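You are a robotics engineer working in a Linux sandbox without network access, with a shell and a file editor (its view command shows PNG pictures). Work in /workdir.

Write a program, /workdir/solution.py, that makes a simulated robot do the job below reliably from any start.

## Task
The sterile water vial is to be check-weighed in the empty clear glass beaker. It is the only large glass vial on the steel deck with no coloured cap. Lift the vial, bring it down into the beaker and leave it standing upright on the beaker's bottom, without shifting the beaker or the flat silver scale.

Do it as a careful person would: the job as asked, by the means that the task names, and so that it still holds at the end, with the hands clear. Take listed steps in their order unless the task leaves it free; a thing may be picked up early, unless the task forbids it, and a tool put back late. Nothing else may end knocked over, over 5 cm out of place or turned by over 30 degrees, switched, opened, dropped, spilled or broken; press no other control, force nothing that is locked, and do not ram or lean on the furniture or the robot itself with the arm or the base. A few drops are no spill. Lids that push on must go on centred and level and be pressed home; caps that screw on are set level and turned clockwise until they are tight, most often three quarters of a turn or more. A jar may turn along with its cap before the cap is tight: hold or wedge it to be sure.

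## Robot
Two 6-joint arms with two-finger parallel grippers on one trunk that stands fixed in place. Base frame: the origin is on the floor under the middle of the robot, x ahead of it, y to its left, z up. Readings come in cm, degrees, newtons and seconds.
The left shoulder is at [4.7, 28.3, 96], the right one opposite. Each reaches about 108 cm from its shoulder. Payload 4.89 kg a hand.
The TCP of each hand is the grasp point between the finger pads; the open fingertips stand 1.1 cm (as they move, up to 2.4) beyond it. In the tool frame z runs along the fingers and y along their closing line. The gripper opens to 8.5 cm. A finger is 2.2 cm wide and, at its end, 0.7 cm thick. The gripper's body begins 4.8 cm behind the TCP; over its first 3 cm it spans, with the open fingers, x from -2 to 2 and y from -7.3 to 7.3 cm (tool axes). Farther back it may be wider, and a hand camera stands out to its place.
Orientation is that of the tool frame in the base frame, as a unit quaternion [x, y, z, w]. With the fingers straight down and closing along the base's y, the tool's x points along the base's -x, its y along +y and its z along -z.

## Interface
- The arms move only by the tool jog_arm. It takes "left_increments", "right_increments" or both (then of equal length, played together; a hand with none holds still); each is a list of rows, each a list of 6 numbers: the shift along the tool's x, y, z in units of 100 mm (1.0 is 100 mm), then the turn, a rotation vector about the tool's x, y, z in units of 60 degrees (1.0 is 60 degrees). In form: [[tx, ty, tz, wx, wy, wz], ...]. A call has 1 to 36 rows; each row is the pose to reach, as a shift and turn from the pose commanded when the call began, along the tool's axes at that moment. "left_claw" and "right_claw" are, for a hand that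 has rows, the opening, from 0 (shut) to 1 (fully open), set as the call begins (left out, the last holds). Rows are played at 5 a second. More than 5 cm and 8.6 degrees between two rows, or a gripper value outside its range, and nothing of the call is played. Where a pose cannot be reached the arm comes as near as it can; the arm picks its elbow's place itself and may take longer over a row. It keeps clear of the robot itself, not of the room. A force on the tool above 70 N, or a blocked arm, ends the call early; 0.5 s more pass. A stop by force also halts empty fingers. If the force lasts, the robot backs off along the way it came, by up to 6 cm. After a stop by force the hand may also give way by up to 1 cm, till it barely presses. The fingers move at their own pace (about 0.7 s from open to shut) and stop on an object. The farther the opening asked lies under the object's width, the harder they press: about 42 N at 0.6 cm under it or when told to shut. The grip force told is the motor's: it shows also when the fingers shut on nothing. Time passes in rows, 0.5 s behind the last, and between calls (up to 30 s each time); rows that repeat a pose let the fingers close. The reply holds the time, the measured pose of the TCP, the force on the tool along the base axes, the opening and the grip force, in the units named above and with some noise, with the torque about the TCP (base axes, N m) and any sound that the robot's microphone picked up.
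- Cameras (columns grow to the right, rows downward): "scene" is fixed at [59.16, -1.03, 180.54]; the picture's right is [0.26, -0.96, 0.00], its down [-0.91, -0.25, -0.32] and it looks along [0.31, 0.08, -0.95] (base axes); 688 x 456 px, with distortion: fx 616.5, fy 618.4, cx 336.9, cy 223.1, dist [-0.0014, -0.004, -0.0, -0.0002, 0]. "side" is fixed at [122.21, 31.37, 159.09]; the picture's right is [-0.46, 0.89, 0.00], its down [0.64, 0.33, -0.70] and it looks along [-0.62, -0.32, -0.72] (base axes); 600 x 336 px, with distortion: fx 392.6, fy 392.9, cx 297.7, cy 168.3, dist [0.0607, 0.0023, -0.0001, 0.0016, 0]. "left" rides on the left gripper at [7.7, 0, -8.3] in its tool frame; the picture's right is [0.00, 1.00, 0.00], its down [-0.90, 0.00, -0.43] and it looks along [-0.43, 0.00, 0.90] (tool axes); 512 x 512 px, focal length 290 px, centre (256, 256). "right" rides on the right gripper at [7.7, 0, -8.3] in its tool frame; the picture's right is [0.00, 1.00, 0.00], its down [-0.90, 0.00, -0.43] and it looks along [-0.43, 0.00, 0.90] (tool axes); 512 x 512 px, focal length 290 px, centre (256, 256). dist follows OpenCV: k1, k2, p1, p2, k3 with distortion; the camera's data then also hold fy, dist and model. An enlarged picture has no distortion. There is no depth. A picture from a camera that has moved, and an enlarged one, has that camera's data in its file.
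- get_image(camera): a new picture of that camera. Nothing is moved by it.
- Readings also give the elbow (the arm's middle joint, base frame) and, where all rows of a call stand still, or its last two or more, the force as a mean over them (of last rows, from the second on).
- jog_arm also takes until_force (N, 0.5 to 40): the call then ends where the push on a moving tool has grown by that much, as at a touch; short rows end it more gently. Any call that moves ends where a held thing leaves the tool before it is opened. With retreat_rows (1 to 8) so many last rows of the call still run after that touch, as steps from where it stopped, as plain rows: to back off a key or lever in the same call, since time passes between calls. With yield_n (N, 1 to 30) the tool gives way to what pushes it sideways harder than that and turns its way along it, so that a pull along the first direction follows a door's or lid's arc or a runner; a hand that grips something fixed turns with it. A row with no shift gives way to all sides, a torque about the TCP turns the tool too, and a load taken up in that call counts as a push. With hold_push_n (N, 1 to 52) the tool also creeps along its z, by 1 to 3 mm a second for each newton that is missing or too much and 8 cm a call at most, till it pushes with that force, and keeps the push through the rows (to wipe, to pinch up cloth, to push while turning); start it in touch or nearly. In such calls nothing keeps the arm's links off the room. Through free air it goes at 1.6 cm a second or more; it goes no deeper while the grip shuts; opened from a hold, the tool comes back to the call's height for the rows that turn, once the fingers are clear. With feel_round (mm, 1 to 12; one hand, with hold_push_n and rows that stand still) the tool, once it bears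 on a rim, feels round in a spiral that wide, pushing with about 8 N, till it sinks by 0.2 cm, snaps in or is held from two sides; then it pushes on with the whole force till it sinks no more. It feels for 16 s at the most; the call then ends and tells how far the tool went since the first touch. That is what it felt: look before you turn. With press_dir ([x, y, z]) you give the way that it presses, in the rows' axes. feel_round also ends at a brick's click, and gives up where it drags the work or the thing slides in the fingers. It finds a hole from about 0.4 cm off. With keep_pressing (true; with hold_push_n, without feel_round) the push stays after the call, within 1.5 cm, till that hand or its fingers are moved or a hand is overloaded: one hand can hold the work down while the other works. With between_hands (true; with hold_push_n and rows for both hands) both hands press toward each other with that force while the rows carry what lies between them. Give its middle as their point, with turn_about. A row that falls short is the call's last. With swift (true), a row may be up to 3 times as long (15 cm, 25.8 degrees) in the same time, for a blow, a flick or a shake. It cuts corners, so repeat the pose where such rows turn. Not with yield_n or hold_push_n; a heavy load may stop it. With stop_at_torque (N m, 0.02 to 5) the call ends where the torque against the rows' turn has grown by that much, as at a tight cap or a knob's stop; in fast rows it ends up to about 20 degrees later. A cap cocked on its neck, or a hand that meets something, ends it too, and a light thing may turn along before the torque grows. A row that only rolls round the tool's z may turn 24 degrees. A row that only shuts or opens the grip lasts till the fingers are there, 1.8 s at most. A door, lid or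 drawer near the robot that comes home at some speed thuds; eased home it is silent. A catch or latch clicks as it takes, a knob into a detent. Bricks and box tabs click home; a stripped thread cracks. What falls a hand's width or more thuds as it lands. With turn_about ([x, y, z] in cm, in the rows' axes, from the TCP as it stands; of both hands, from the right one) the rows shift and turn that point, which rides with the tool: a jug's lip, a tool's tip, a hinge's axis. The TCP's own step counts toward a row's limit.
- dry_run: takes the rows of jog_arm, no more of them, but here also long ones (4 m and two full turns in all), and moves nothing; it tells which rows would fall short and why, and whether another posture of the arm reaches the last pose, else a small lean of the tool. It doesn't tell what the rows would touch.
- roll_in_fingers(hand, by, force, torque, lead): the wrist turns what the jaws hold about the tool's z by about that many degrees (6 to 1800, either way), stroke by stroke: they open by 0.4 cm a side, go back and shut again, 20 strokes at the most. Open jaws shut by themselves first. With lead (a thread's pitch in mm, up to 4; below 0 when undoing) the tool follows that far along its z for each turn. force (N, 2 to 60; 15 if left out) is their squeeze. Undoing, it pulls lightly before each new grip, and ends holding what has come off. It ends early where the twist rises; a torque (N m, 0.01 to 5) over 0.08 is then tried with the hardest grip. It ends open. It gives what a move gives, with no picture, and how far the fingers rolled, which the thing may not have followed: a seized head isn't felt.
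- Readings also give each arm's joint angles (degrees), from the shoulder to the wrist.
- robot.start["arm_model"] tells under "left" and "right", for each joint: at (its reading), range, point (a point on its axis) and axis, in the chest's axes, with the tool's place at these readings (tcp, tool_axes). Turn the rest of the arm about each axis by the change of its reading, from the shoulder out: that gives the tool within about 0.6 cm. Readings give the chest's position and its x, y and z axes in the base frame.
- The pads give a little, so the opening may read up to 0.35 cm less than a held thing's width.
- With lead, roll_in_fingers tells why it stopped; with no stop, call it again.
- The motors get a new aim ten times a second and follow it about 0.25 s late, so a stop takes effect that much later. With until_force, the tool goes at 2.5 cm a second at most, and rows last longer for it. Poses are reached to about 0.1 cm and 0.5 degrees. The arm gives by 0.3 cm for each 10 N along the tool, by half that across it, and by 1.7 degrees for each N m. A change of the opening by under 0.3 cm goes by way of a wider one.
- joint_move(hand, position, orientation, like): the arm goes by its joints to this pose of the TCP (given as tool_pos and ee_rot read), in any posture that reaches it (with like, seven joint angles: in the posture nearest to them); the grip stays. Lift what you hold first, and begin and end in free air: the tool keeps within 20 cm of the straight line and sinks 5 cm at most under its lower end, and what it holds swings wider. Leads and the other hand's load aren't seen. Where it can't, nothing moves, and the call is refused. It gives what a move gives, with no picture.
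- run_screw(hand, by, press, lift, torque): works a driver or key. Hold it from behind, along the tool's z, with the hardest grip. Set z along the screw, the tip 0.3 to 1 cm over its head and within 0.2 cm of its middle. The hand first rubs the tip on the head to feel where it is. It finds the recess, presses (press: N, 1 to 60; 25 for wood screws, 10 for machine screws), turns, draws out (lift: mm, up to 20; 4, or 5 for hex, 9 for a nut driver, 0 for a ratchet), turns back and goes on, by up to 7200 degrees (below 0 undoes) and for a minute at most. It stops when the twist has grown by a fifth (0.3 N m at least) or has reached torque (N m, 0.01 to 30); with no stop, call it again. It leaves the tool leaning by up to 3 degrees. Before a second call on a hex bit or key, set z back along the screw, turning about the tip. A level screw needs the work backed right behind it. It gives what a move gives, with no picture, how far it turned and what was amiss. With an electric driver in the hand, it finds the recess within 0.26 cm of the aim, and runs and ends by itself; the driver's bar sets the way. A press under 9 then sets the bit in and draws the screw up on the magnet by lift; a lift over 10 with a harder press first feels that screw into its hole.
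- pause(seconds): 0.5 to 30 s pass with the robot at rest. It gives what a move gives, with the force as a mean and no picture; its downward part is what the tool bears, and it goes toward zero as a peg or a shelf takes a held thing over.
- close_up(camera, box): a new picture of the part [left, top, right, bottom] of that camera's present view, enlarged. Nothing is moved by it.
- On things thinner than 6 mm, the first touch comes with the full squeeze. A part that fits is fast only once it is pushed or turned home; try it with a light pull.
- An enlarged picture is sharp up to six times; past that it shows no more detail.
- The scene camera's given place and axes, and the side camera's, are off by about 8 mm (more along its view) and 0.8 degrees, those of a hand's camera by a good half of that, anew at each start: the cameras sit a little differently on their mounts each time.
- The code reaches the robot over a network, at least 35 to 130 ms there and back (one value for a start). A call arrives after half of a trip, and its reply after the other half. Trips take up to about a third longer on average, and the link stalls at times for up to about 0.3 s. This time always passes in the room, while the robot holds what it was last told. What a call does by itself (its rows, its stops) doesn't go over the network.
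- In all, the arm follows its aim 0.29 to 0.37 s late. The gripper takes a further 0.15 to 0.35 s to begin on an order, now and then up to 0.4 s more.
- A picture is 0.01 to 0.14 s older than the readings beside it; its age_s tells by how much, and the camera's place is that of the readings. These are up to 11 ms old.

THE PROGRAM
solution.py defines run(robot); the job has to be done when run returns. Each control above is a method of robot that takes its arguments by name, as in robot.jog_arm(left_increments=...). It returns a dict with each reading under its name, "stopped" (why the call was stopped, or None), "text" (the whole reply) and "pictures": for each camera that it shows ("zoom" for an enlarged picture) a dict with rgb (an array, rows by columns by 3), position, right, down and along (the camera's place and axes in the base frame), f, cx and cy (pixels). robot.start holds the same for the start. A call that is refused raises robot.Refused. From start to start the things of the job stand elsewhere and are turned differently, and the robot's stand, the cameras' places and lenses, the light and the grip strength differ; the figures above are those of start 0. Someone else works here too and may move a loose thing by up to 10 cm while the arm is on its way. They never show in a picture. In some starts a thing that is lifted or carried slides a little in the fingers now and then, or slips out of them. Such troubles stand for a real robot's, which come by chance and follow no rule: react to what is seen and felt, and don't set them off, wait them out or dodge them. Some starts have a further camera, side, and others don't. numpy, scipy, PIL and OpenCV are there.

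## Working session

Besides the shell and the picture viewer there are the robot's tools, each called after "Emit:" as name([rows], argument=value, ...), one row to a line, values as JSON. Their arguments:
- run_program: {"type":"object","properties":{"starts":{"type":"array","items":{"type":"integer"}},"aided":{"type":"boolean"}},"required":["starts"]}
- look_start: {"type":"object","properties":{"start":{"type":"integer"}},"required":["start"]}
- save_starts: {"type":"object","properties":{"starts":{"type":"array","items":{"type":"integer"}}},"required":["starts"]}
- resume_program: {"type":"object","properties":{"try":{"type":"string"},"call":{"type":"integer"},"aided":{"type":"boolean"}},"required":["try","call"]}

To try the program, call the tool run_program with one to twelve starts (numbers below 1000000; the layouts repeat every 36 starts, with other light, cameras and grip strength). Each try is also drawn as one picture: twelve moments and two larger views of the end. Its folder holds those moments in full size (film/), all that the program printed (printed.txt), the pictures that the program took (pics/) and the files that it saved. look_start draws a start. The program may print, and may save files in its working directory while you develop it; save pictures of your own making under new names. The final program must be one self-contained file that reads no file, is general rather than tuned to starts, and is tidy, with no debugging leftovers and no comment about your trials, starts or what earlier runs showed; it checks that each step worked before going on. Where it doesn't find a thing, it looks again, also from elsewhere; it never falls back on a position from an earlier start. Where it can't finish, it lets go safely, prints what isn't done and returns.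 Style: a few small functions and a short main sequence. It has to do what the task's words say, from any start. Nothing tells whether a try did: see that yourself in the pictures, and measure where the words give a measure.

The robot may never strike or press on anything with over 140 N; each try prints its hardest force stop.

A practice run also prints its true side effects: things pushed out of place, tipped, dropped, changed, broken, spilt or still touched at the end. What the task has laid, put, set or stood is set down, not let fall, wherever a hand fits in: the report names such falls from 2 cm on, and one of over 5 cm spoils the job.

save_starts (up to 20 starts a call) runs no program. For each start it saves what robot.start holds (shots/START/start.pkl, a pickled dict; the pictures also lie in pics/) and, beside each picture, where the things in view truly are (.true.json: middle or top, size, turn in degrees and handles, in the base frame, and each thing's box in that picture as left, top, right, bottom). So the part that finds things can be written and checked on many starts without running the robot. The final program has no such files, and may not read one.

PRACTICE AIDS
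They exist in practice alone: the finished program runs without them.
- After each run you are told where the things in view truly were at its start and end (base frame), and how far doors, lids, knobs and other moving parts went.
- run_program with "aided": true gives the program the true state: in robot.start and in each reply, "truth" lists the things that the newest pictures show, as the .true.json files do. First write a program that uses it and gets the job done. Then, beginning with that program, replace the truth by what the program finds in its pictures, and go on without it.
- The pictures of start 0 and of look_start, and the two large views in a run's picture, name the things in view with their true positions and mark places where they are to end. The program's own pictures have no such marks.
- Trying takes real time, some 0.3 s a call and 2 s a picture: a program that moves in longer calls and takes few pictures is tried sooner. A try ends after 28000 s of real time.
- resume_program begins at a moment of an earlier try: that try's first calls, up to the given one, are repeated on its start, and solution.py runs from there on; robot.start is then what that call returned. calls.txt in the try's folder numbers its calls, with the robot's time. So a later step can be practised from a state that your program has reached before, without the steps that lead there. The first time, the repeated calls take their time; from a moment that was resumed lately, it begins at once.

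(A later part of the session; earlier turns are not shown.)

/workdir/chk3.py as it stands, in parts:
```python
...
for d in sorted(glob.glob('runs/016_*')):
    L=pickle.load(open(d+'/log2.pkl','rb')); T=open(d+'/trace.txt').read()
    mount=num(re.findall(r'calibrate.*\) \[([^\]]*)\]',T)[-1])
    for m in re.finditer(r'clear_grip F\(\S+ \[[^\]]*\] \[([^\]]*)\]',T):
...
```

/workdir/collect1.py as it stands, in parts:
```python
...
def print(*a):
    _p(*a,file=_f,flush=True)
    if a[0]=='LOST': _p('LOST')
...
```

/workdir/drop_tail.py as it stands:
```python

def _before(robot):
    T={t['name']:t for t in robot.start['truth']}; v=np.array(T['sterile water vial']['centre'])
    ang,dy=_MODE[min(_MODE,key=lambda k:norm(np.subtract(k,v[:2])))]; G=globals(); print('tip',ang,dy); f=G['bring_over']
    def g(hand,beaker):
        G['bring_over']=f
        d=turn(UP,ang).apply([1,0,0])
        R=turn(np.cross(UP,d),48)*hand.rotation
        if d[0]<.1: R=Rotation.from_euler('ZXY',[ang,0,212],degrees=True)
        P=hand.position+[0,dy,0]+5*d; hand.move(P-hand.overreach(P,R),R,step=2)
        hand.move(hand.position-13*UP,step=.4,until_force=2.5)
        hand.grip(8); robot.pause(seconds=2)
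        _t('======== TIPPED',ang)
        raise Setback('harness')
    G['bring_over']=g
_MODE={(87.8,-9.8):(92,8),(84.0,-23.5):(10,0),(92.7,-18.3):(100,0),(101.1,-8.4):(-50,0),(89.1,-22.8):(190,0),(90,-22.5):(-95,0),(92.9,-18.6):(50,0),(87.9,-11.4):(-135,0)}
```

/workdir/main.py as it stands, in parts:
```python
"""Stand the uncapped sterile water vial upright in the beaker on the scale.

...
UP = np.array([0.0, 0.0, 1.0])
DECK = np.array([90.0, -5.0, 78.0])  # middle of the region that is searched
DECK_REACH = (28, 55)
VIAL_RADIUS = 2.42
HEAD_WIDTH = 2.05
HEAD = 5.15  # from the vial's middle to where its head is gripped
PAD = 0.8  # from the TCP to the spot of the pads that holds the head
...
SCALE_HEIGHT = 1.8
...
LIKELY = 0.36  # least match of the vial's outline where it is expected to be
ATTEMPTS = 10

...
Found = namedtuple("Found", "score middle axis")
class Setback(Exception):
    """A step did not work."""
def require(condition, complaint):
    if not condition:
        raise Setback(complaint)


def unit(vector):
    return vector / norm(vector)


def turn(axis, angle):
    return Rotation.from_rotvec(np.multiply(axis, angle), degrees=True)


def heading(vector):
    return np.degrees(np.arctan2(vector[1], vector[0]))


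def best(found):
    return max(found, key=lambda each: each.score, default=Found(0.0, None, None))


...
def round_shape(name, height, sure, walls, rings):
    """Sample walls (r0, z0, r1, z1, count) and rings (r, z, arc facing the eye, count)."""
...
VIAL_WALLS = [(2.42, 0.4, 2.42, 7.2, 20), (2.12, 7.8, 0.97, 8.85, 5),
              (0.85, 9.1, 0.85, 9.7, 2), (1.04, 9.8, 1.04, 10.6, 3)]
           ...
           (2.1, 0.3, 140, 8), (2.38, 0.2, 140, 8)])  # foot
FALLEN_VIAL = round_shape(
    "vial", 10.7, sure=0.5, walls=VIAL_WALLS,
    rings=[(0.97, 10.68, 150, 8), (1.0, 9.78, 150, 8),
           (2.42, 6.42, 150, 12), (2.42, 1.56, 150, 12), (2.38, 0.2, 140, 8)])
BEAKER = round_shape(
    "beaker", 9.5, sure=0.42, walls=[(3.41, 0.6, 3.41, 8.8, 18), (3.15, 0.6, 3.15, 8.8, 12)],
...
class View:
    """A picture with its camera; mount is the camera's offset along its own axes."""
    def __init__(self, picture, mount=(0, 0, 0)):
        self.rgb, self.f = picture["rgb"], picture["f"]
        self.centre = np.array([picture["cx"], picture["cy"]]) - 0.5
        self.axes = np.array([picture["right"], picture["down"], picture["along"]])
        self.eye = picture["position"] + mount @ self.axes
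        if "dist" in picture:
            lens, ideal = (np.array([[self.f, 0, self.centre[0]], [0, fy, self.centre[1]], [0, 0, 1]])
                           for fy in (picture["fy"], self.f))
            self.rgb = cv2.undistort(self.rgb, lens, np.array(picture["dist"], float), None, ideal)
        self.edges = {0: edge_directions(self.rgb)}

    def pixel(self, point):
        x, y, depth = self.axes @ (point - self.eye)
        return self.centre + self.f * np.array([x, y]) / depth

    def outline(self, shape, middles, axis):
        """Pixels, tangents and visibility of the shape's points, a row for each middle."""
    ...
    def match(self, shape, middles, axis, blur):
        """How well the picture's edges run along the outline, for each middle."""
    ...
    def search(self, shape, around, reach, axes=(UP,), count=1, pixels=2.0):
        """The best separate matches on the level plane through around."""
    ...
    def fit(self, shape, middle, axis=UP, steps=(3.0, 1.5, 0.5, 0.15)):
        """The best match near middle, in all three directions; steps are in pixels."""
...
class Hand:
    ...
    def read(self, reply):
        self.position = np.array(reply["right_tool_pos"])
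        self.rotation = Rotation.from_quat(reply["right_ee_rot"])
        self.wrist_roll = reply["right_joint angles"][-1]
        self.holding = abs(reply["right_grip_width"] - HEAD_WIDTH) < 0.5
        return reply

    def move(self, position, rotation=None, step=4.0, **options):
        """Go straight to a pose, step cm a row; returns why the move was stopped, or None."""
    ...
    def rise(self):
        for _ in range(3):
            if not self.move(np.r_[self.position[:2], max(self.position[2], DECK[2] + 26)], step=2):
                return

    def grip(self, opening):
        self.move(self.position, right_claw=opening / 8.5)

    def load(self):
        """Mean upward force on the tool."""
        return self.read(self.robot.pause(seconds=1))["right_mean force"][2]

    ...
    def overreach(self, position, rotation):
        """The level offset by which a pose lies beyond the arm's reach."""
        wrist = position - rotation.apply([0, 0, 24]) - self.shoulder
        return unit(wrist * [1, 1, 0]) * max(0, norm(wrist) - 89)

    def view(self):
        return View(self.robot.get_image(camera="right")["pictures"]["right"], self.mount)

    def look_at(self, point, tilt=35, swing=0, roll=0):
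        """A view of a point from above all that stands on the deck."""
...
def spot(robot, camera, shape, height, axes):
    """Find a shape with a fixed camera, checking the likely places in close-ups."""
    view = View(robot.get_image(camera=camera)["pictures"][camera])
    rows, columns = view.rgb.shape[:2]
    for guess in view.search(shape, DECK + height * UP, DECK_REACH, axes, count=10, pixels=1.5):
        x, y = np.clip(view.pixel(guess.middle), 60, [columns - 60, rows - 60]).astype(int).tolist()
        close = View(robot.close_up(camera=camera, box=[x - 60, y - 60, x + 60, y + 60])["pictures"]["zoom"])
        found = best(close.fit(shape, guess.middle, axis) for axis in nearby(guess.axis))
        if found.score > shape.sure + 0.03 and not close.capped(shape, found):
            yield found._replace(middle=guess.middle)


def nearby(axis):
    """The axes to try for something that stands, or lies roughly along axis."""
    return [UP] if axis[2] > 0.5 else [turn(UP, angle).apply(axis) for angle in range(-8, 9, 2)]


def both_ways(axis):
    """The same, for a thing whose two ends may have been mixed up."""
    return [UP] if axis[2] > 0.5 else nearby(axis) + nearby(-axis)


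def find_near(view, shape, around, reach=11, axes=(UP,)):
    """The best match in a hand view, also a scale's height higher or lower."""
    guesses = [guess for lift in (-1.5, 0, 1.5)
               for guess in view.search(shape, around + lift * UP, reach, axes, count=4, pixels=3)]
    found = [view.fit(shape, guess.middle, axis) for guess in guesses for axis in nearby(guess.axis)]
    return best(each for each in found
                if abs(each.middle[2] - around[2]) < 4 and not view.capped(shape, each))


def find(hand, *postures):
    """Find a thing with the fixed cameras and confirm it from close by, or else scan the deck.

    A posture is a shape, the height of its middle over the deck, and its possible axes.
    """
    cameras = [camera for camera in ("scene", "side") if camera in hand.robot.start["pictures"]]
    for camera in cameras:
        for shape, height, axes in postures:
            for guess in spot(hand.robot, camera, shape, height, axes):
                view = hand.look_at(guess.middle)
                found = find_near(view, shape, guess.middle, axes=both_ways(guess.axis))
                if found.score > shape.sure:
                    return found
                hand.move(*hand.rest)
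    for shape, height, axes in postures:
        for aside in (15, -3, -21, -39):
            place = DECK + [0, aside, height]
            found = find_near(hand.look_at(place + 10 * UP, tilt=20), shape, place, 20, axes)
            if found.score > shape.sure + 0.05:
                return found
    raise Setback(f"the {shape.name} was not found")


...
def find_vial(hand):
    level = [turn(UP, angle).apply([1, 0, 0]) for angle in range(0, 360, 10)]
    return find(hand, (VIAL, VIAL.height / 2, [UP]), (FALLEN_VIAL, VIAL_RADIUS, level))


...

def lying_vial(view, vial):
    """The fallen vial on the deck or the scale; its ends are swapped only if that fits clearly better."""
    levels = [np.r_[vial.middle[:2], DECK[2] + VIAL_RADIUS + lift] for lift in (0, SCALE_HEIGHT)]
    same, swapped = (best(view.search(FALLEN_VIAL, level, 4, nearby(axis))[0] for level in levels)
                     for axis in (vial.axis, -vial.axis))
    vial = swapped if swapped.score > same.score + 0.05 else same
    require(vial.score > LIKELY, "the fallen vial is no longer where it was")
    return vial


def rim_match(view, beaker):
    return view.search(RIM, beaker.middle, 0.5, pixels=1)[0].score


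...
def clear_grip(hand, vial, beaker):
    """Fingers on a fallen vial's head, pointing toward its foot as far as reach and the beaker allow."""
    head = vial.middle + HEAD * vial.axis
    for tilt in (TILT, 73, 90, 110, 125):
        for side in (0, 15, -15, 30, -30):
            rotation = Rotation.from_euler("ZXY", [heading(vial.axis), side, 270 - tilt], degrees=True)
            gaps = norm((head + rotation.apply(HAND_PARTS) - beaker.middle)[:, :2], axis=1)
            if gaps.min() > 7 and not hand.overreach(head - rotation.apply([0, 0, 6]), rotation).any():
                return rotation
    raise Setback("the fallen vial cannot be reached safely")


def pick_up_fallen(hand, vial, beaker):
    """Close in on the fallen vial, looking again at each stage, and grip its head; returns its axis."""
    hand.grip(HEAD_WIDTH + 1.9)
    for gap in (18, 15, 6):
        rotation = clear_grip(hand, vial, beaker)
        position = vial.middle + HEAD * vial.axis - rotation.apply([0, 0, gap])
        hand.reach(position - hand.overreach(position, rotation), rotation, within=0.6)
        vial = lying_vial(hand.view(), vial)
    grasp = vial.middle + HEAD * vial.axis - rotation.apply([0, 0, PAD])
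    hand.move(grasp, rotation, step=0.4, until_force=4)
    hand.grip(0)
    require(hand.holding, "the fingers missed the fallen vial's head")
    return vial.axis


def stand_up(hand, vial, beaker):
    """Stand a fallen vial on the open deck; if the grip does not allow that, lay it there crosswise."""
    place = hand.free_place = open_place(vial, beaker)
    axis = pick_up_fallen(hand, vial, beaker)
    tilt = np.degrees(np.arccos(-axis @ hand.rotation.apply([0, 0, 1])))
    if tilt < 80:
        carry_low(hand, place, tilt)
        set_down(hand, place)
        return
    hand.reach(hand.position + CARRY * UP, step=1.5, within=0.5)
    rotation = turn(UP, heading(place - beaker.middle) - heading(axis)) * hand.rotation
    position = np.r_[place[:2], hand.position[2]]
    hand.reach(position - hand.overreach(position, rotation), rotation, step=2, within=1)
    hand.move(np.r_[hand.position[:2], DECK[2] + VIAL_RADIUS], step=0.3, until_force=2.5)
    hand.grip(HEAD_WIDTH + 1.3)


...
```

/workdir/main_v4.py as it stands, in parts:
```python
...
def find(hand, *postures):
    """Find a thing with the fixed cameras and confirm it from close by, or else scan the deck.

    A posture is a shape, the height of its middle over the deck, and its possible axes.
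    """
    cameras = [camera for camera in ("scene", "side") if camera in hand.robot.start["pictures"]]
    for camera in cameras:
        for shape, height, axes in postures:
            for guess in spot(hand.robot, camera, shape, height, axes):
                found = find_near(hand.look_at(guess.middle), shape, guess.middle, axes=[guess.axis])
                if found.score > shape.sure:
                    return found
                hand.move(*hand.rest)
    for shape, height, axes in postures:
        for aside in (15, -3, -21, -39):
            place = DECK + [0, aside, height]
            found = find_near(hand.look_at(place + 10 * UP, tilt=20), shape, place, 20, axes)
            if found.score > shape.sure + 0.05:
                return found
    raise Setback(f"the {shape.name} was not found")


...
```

```bash
cd /workdir && cat > mkfallen.py <<'E'
import glob,pickle,re
from main import *
num=lambda s:np.array([float(x) for x in s.replace(',',' ').split()])
axes=[turn(UP,a).apply([1,0,0]) for a in range(0,360,2)]
out=[]
for d in sorted(glob.glob('runs/01[4569]_*')):
    L=pickle.load(open(d+'/log2.pkl','rb')); T=open(d+'/trace.txt').read()
    mount=num(re.findall(r'calibrate.*\) \[([^\]]*)\]',T)[-1]); G={}
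    for e in L:
        t=e['truth'].get('sterile water vial')
        if e['cam']=='right' and t and t.get('tilt')==88 and t['centre'][2]<80.6:
            g=G.setdefault(tuple(t['centre']),[])
            if all(norm(np.subtract(e['pic']['position'],q['position']))>2 for q in g): g.append(e['pic'])
    for c,g in G.items():
        c=np.array(c); V=[]
        for q in g:
            p=dict(q); p['rgb']=cv2.imdecode(p['rgb'],1); v=View(p,mount)
            if (abs(v.pixel(c)-256)<190).all(): V.append((q,v))
        if not V: continue
        ax=max(axes,key=lambda a:sum(v.match(FALLEN_VIAL,[c],a,1.5)[0] for q,v in V))
        out+=[dict(run=d[5:],pic=q,mount=mount,c=c,ax=ax) for q,v in V]
pickle.dump(out,open('fallen.pkl','wb')); print(len(out))
E
python3 mkfallen.py; cat > evfallen.py <<'E'
import pickle,sys
from main import *
D=pickle.load(open('fallen.pkl','rb'))
for e in D:
    p=dict(e['pic']); p['rgb']=cv2.imdecode(p['rgb'],1); e['v']=View(p,e['mount']); e['away']=unit(e['c']-e['v'].eye)@e['ax']
S={'cur':FALLEN_VIAL}
base=[(2.42,6.42,150,12),(2.42,1.56,150,12)]
S['foot360']=round_shape('vial',10.7,.5,VIAL_WALLS,base+[(0.97,10.68,150,8),(1.0,9.78,150,8),(2.38,0.2,360,20)])
S['foot360b']=round_shape('vial',10.7,.5,VIAL_WALLS,base+[(0.97,10.68,180,12),(1.0,9.78,180,12),(2.38,0.2,360,24),(2.1,.3,360,16)])
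S['head']=round_shape('vial',10.7,.5,VIAL_WALLS,base+[(0.97,10.68,180,14),(1.0,9.78,180,14),(2.38,0.2,140,12)])
for n,s in S.items():
  for up in (0,0.035):
    R=[]
    for e in D:
        v,c,a=e['v'],e['c'],e['ax']
        r=v.search(s,c,1,[unit(x+up*UP) for x in nearby(a)[3:6]],pixels=1.5)[0].score
        f=v.search(s,c-2.7*a,1.5,[unit(x+up*UP) for x in nearby(-a)[3:6]],pixels=1.5)[0].score
        R.append((e['away'],r,r-f))
    R=np.array(R); m=R[:,0]>.3
    print(n,up,'away(%d): score min %.2f mean %.2f margin min %.2f mean %.2f | other: %.2f %.2f margin %.2f %.2f'%(m.sum(),R[m,1].min(),R[m,1].mean(),R[m,2].min(),R[m,2].mean(),R[~m,1].min(),R[~m,1].mean(),R[~m,2].min(),R[~m,2].mean()))
ims=[]
for e in [e for e in D if e['away']>.3][::3][:6]:
    v=e['v']; im=cv2.resize(v.rgb,None,fx=2,fy=2); (x,y),_,vis=v.outline(FALLEN_VIAL,[e['c']],e['ax'])
    for a,b in zip(x[0],y[0]): cv2.circle(im,(int(2*a+1),int(2*b+1)),1,(255,0,0),-1)
    ims.append(cv2.getRectSubPix(im,(300,340),tuple(2*v.pixel(e['c']))))
cv2.imwrite('f.png',np.hstack(ims)[...,::-1])
E
python3 evfallen.py
```

```text
112
cur 0 away(30): score min 0.42 mean 0.56 margin min -0.02 mean 0.06 | other: 0.37 0.67 margin 0.04 0.21
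cur 0.035 away(30): score min 0.47 mean 0.59 margin min -0.01 mean 0.08 | other: 0.36 0.68 margin 0.05 0.22
foot360 0 away(30): score min 0.43 mean 0.56 margin min 0.01 mean 0.10 | other: 0.33 0.61 margin 0.04 0.17
foot360 0.035 away(30): score min 0.48 mean 0.58 margin min 0.04 mean 0.11 | other: 0.31 0.62 margin 0.04 0.17
foot360b 0 away(30): score min 0.39 mean 0.52 margin min 0.01 mean 0.11 | other: 0.29 0.55 margin 0.04 0.16
foot360b 0.035 away(30): score min 0.45 mean 0.55 margin min 0.04 mean 0.13 | other: 0.29 0.55 margin 0.02 0.16
head 0 away(30): score min 0.41 mean 0.54 margin min 0.00 mean 0.08 | other: 0.33 0.64 margin 0.05 0.24
head 0.035 away(30): score min 0.47 mean 0.57 margin min 0.02 mean 0.10 | other: 0.33 0.64 margin 0.04 0.24
```

View /workdir/f.png

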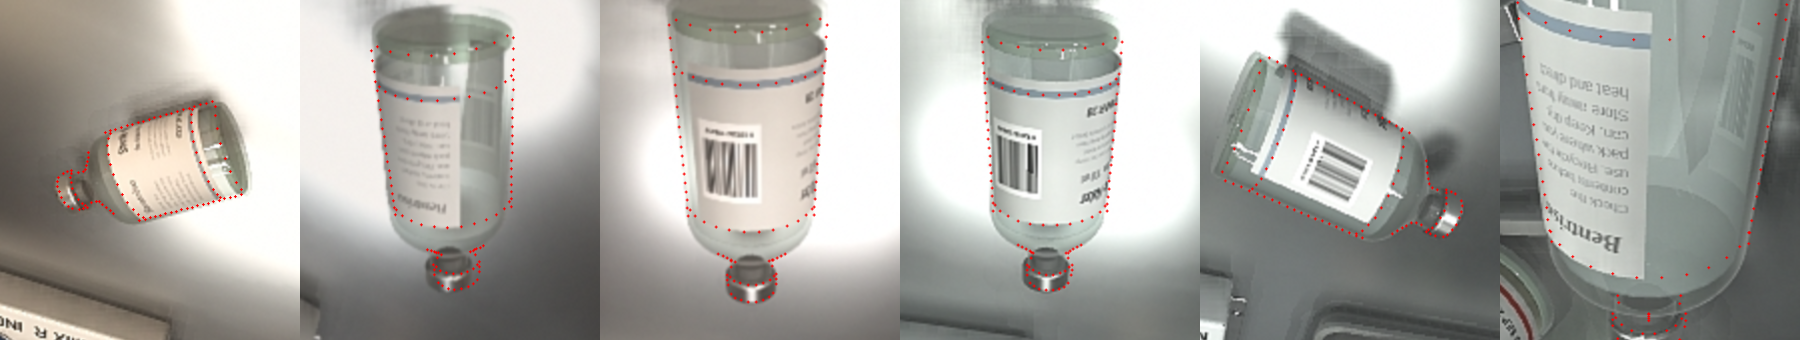

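```bash
cd /workdir && python3 - <<'E'
s=open('main.py').read()
def cut(a,b,new=''):
    global s
    i=s.index(a); j=s.index(b,i); s=s[:i]+new+s[j:]
def rep(a,b):
    global s
    assert s.count(a)==1,a
    s=s.replace(a,b)
cut('FALLEN_VIAL = round','BEAKER = round','''FALLEN_VIAL = round_shape(
    "vial", 10.7, sure=0.44, walls=VIAL_WALLS,
    rings=[(0.97, 10.68, 180, 12), (1.0, 9.78, 180, 12),
           (2.42, 6.42, 150, 12), (2.42, 1.56, 150, 12), (2.38, 0.2, 360, 20)])
''')
cut('def both_ways','def find_near','''def either_way(found):
    """The find and, for a fallen vial, its look-alike with the ends swapped about the label."""
    if found.axis[2] > 0.5:
        return [found]
    return [found, Found(found.score, found.middle - 2.7 * found.axis, found.axis * [-1, -1, 1])]


''')
rep('''                view = hand.look_at(guess.middle)
                found = find_near(view, shape, guess.middle, axes=both_ways(guess.axis))
''','''                found = find_near(hand.look_at(guess.middle), shape, guess.middle, axes=[guess.axis])
''')
rep('''best(close.fit(shape, guess.middle, axis) for axis in nearby(guess.axis))''','''best(close.fit(shape, way.middle, axis)
                     for way in either_way(guess) for axis in nearby(way.axis))''')
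rep("turn(UP, angle).apply([1, 0, 0]) for","turn(UP, angle).apply([1, 0, 0.035]) for")
cut('def lying_vial','def rim_match','''def lying_vial(view, vial, reach):
    """Where exactly the fallen vial lies, on the deck or the scale."""
    levels = [np.r_[vial.middle[:2], DECK[2] + VIAL_RADIUS + lift] for lift in (0, SCALE_HEIGHT)]
    vial = best(view.search(FALLEN_VIAL, level, reach, nearby(vial.axis))[0] for level in levels)
    require(vial.score > LIKELY, "the fallen vial is no longer where it was")
    return vial


''')
rep('''    head = vial.middle + HEAD * vial.axis
    for tilt''','''    head = vial.middle + HEAD * vial.axis
    neutral = heading(head - hand.shoulder) - 9  # the wrist rolls less than half a turn from here
    toward = neutral + np.clip((heading(vial.axis) - neutral + 180) % 360 - 180, -170, 170)
    for tilt''')
rep('[heading(vial.axis), side, 270 - tilt]','[toward, side, 270 - tilt]')
cut('def pick_up_fallen','def stand_up','''def pick_up_fallen(hand, fallen, beaker):
    """Close in on the fallen vial and grip its head, at one end or else the other; returns its axis."""
    for vial in either_way(fallen):
        rotation = clear_grip(hand, vial, beaker)
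        hand.grip(HEAD_WIDTH + 1.9)
        for gap, reach in ((16, 7), (6, 2.5)):
            position = vial.middle + HEAD * vial.axis - rotation.apply([0, 0, gap])
            hand.reach(position - hand.overreach(position, rotation), rotation, within=0.6)
            vial = lying_vial(hand.view(), vial, reach)
        grasp = vial.middle + HEAD * vial.axis - rotation.apply([0, 0, PAD])
        hand.move(grasp, rotation, step=0.4, until_force=4)
        hand.grip(0)
        if hand.holding:
            return vial.axis
        hand.rise()
    raise Setback("the fingers missed the fallen vial's head")


''')
rep("ATTEMPTS = 10","ATTEMPTS = 15")
open('main.py','w').write(s)
E
awk 'length>110{print FILENAME": "FNR": "length}' main.py
cat > evfallen2.py <<'E'
import pickle,json,glob,re
from main import *
from PIL import Image
from multiprocessing import Pool
np.set_printoptions(precision=2,suppress=True,linewidth=200)
D=pickle.load(open('fallen.pkl','rb'))
level=[turn(UP,a).apply([1,0,.035]) for a in range(0,360,10)]
def mk(q,m):
    p=dict(q); p['rgb']=cv2.imdecode(p['rgb'],1); return View(p,m)
def one(i):
    e=D[i]; v=mk(e['pic'],e['mount']); ax=max(level,key=lambda a:a@e['ax']); c=e['c']
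    f=find_near(v,FALLEN_VIAL,c+[2,-1,0],axes=[ax])
    try: l=lying_vial(v,Found(0,c+[1,1,0],ax),4); l=(l.score,norm(l.middle-c))
    except Setback: l=(0,9)
    return v.axes[2,2],norm(c-v.eye),f.score,norm(f.middle-c) if f.score else 99,*l
def neg(a):
    d,k=a; L=pickle.load(open(d+'/log2.pkl','rb')); v=mk(L[k]['pic'],np.zeros(3))
    f=find_near(v,FALLEN_VIAL,np.array([92,-5,80.42]),20,level); return f.score
with Pool(4) as P:
    R=np.array(P.map(one,range(len(D)))); m=(R[:,0]>-.75)
    print('look views',m.sum(),'scores',np.sort(R[m,2])[:8],'err',np.sort(R[m,3])[-8:])
    print('top views',(~m).sum(),'scores',np.sort(R[~m,4])[:8],'err',np.sort(R[~m,5])[-8:])
    print('neg',np.sort(P.map(neg,[(d,k) for d in sorted(glob.glob('runs/019_*')) for k in (1,6)])))
def load(p):
    j=json.load(open(p+'.json')); j['rgb']=np.array(Image.open(p+'.png').convert('RGB')); return j
v=View(load('runs/017_start30/pics/146_scene')); z=View(load('runs/017_start30/pics/147_zoom'))
G=v.search(FALLEN_VIAL,DECK+2.42*UP,DECK_REACH,level,count=3,pixels=1.5); print(G)
for way in either_way(G[0]): print(best(z.fit(FALLEN_VIAL,way.middle,a) for a in nearby(way.axis)))
E
OMP_NUM_THREADS=1 python3 evfallen2.py
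```

```text
look views 53 scores [0.45 0.47 0.48 0.5  0.51 0.52 0.54 0.55] err [0.51 0.57 0.59 0.63 0.65 0.69 0.79 0.82]
top views 59 scores [0.   0.45 0.48 0.5  0.51 0.51 0.52 0.52] err [0.24 0.25 0.25 0.26 0.28 0.28 0.37 9.  ]
neg [0.32 0.34 0.36 0.36 0.36 0.37 0.37 0.38 0.39 0.39 0.4  0.41 0.47 0.47 0.47 0.47]
[Found(score=np.float32(0.43384472), middle=array([ 85.93, -18.71,  80.42]), axis=array([-0.  , -1.  ,  0.04])), Found(score=np.float32(0.3865726), middle=array([113.29, -23.44,  80.42]), axis=array([-1.  ,  0.  ,  0.04])), Found(score=np.float32(0.38291752), middle=array([110.66, -10.55,  80.42]), axis=array([1.  , 0.  , 0.04]))]
Found(score=np.float32(0.6690916), middle=array([ 85.77, -18.55,  81.05]), axis=array([-0.  , -1.  ,  0.04]))
Found(score=np.float32(0.4382374), middle=array([ 85.89, -16.18,  80.01]), axis=array([0.  , 1.  , 0.04]))
```

```bash
cd /workdir && python3 - <<'E'
s=open('main.py').read()
i=s.index("        for aside in (15, -3"); j=s.index('    raise Setback(f"the {shape.name} was not')
s=s[:i]+'''        places = [DECK + [0, aside, height] for aside in (15, -3, -21, -39)]
        found = best(find_near(hand.look_at(place + 10 * UP, tilt=20), shape, place, 20, axes)
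                     for place in places)
        if found.score > shape.sure + 0.06:
            return found
'''+s[j:]
open('main.py','w').write(s)
E
cat main.py trace_tail.py drop_tail.py > solution.py; python3 -c "import solution"
```

```text
(no output)
```

Emit:
run_program(starts=[45,55,48,30,56,83], aided=true)

```text
start 45: the program ran to its end; ended at 367 s after 228 calls; force stops 0; side effects: none; picture: runs/020_start45/film.png
truly, at the start (base frame, cm): sterile water vial middle [84.0, -23.5, 83.3], turned -163.0 degrees; lab beaker middle [95.8, 15.2, 84.5], turned -90.0 degrees
truly, at the end (base frame, cm): sterile water vial middle [95.3, 14.7, 85.5], turned -103.0 degrees; lab beaker middle [95.7, 15.1, 84.5], turned -90.0 degrees
truly, parts that move: bench scale tare button slides from 0 (shut) to 2 (open) mm: -0 at the start, -0 to -0 on the way, -0 at the end; left mixer button slides from 0 (shut) to 4 (open) mm: -0 at the start, -0 to -0 on the way, -0 at the end; right mixer button slides from 0 (shut) to 4 (open) mm: -0 at the start, -0 to -0 on the way, -0 at the end; cell power switch turns from -22 (shut) to 22 (open) degrees: 22 at the start, 22 to 22 on the way, 22 at the end; carousel index button slides from 0 (shut) to 4 (open) mm: -0 at the start, -0 to -0 on the way, -0 at the end; ultraviolet start button slides from 0 (shut) to 4 (open) mm: -0 at the start, -0 to -0 on the way, -0 at the end; label print button slides from 0 (shut) to 4 (open) mm: -0 at the start, -0 to -0 on the way, -0 at the end; right cell drawer slides from 0 (shut) to 360 (open) mm: 0 at the start, 0 to 0 on the way, 0 at the end
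tip 10 0
Setback: the vial slipped out as it was lifted
Setback: stopped in row 9 (right hand): the held thing left the tool; the commanded pose is now the measured one
Setback: harness
Setback: the vial had fallen over
Setback: the vial had fallen over
Setback: stopped in row 6 (right hand): the held thing left the tool; the commanded pose is now the measured one
The vial stands upright in the beaker.

start 55: the program ran to its end; ended at 191 s after 114 calls; force stops 0; side effects: none; picture: runs/020_start55/film.png
truly, at the start (base frame, cm): sterile water vial middle [89.1, -22.8, 83.3], turned -156.0 degrees; lab beaker middle [90.8, 10.2, 84.5], turned -90.0 degrees
truly, at the end (base frame, cm): sterile water vial middle [90.8, 10.0, 85.5], turned -125.0 degrees; lab beaker middle [90.8, 10.2, 84.5], turned -90.0 degrees
truly, parts that move: bench scale tare button slides from 0 (shut) to 2 (open) mm: -0 at the start, -0 to -0 on the way, -0 at the end; left mixer button slides from 0 (shut) to 4 (open) mm: -0 at the start, -0 to -0 on the way, -0 at the end; right mixer button slides from 0 (shut) to 4 (open) mm: -0 at the start, -0 to -0 on the way, -0 at the end; cell power switch turns from -22 (shut) to 22 (open) degrees: 22 at the start, 22 to 22 on the way, 22 at the end; plunger of the small tray syringe slides from 0 (shut) to 59 (open) mm: -0 at the start, -0 to -0 on the way, -0 at the end; sharps bin shutter slides from -114 (shut) to 0 (open) mm: -0 at the start, -0 to -0 on the way, -0 at the end; carousel index button slides from 0 (shut) to 4 (open) mm: -0 at the start, -0 to -0 on the way, -0 at the end; ultraviolet start button slides from 0 (shut) to 4 (open) mm: -0 at the start, -0 to -0 on the way, -0 at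 the end
tip 190 0
Setback: harness
Setback: the vial had fallen over
The vial stands upright in the beaker.

start 48: the program ran to its end; ended at 232 s after 153 calls; force stops 0; side effects: none; picture: runs/020_start48/film.png
truly, at the start (base frame, cm): sterile water vial middle [92.9, -18.6, 83.3], turned 64.0 degrees; lab beaker middle [90.8, 15.2, 84.5], turned -90.0 degrees
truly, at the end (base frame, cm): sterile water vial middle [91.1, 14.9, 85.5], turned 115.0 degrees; lab beaker middle [90.8, 15.1, 84.5], turned -90.0 degrees
truly, parts that move: bench scale tare button slides from 0 (shut) to 2 (open) mm: -0 at the start, -0 to -0 on the way, -0 at the end; left mixer button slides from 0 (shut) to 4 (open) mm: -0 at the start, -0 to -0 on the way, -0 at the end; right mixer button slides from 0 (shut) to 4 (open) mm: -0 at the start, -0 to -0 on the way, -0 at the end; cell power switch turns from -22 (shut) to 22 (open) degrees: 22 at the start, 22 to 22 on the way, 22 at the end; carousel index button slides from 0 (shut) to 4 (open) mm: -0 at the start, -0 to -0 on the way, -0 at the end; ultraviolet start button slides from 0 (shut) to 4 (open) mm: -0 at the start, -0 to -0 on the way, -0 at the end; label print button slides from 0 (shut) to 4 (open) mm: -0 at the start, -0 to -0 on the way, -0 at the end; mix time dial turns from -60 (shut) to 60 (open) degrees: -60 at the start, -60 to -60 on the way, -60 at the end
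tip 50 0
Setback: harness
Setback: the vial had fallen over
Setback: the vial had fallen over
The vial stands upright in the beaker.

start 30: the program ran to its end; ended at 227 s after 140 calls; force stops 0; side effects: none; picture: runs/020_start30/film.png
truly, at the start (base frame, cm): sterile water vial middle [84.7, -21.9, 83.3], turned -143.0 degrees; lab beaker middle [90.8, 5.2, 84.5], turned -90.0 degrees
truly, at the end (base frame, cm): sterile water vial middle [91.0, 5.1, 85.5], turned -158.0 degrees; lab beaker middle [90.8, 5.2, 84.5], turned -90.0 degrees
truly, parts that move: bench scale tare button slides from 0 (shut) to 2 (open) mm: -0 at the start, -0 to -0 on the way, -0 at the end; left mixer button slides from 0 (shut) to 4 (open) mm: -0 at the start, -0 to -0 on the way, -0 at the end; right mixer button slides from 0 (shut) to 4 (open) mm: -0 at the start, -0 to -0 on the way, -0 at the end; cell power switch turns from -22 (shut) to 22 (open) degrees: 22 at the start, 22 to 22 on the way, 22 at the end; carousel index button slides from 0 (shut) to 4 (open) mm: -0 at the start, -0 to -0 on the way, -0 at the end; plunger of the small tray syringe slides from 0 (shut) to 59 (open) mm: -0 at the start, -0 to -0 on the way, -0 at the end; ultraviolet start button slides from 0 (shut) to 4 (open) mm: -0 at the start, -0 to -0 on the way, -0 at the end; label print button slides from 0 (shut) to 4 (open) mm: -0 at the start, -0 to -0 on the way, -0 at the end
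tip 10 0
Setback: harness
Setback: the vial had fallen over
Setback: stopped in row 18 (right hand): the held thing left the tool; the commanded pose is now the measured one
The vial stands upright in the beaker.

start 56: the program ran to its end; ended at 226 s after 144 calls; force stops 0; side effects: none; picture: runs/020_start56/film.png
truly, at the start (base frame, cm): sterile water vial middle [87.8, -9.8, 83.3], turned -85.0 degrees; lab beaker middle [85.8, 10.2, 84.5], turned -90.0 degrees; sharps bin middle [85.8, 44.9, 99.0], turned -90.0 degrees; bench scale tare button middle [75.4, 4.5, 79.9], slid to -0.0 (shut 0.0, open 0.2)
truly, at the end (base frame, cm): sterile water vial middle [85.5, 10.1, 85.5], turned 17.0 degrees; lab beaker middle [85.8, 10.2, 84.5], turned -90.0 degrees; sharps bin middle [85.8, 44.9, 99.0], turned -90.0 degrees; bench scale tare button middle [75.4, 4.5, 79.9], slid to -0.0 (shut 0.0, open 0.2)
truly, parts that move: bench scale tare button slides from 0 (shut) to 2 (open) mm: -0 at the start, -0 to -0 on the way, -0 at the end; left mixer button slides from 0 (shut) to 4 (open) mm: -0 at the start, -0 to -0 on the way, -0 at the end; right mixer button slides from 0 (shut) to 4 (open) mm: -0 at the start, -0 to -0 on the way, -0 at the end; cell power switch turns from -22 (shut) to 22 (open) degrees: 22 at the start, 22 to 22 on the way, 22 at the end; plunger of the small tray syringe slides from 0 (shut) to 59 (open) mm: -0 at the start, -0 to -0 on the way, -0 at the end; carousel index button slides from 0 (shut) to 4 (open) mm: -0 at the start, -0 to -0 on the way, -0 at the end; ultraviolet start button slides from 0 (shut) to 4 (open) mm: -0 at the start, -0 to -0 on the way, -0 at the end; label print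 button slides from 0 (shut) to 4 (open) mm: -0 at the start, -0 to -0 on the way, -0 at the end
tip 92 8
Setback: harness
Setback: the vial slipped out as it was lifted
Setback: the vial had fallen over
The vial stands upright in the beaker.

start 83: the program ran to its end; ended at 178 s after 116 calls; force stops 0; side effects: none; picture: runs/020_start83/film.png
truly, at the start (base frame, cm): sterile water vial middle [101.1, -8.4, 83.3], turned -54.0 degrees; lab beaker middle [95.8, 10.2, 84.5], turned -90.0 degrees
truly, at the end (base frame, cm): sterile water vial middle [96.0, 9.9, 85.5], turned -10.0 degrees; lab beaker middle [95.8, 10.2, 84.5], turned -90.0 degrees
truly, parts that move: bench scale tare button slides from 0 (shut) to 2 (open) mm: -0 at the start, -0 to -0 on the way, -0 at the end; left mixer button slides from 0 (shut) to 4 (open) mm: -0 at the start, -0 to -0 on the way, -0 at the end; right mixer button slides from 0 (shut) to 4 (open) mm: -0 at the start, -0 to -0 on the way, -0 at the end; cell power switch turns from -22 (shut) to 22 (open) degrees: 22 at the start, 22 to 22 on the way, 22 at the end; carousel index button slides from 0 (shut) to 4 (open) mm: -0 at the start, -0 to -0 on the way, -0 at the end; ultraviolet start button slides from 0 (shut) to 4 (open) mm: -0 at the start, -0 to -0 on the way, -0 at the end; label print button slides from 0 (shut) to 4 (open) mm: -0 at the start, -0 to -0 on the way, -0 at the end; mix time dial turns from -60 (shut) to 60 (open) degrees: -60 at the start, -60 to -60 on the way, -60 at the end
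tip -50 0
Setback: harness
Setback: the vial had fallen over
The vial stands upright in the beaker.
```

```bash
cd /workdir && cp main.py solution.py && python3 - <<'E'
import ast,re
s=open('solution.py').read(); t=ast.parse(s)
names=[n.name for n in ast.walk(t) if isinstance(n,(ast.FunctionDef,ast.ClassDef))]+[n.targets[0].id for n in t.body if isinstance(n,ast.Assign)]
print('unused:',[n for n in names if len(re.findall(r'\b'+n+r'\b',s))<2], 'files/truth:',re.findall(r'open\(|truth|pickle',s), len(s.split('\n')))
E
md5sum solution.py
```

```text
unused: [] files/truth: [] 583
cd7d9263b77b80ab2a6b21d0eeef03b1  solution.py
```

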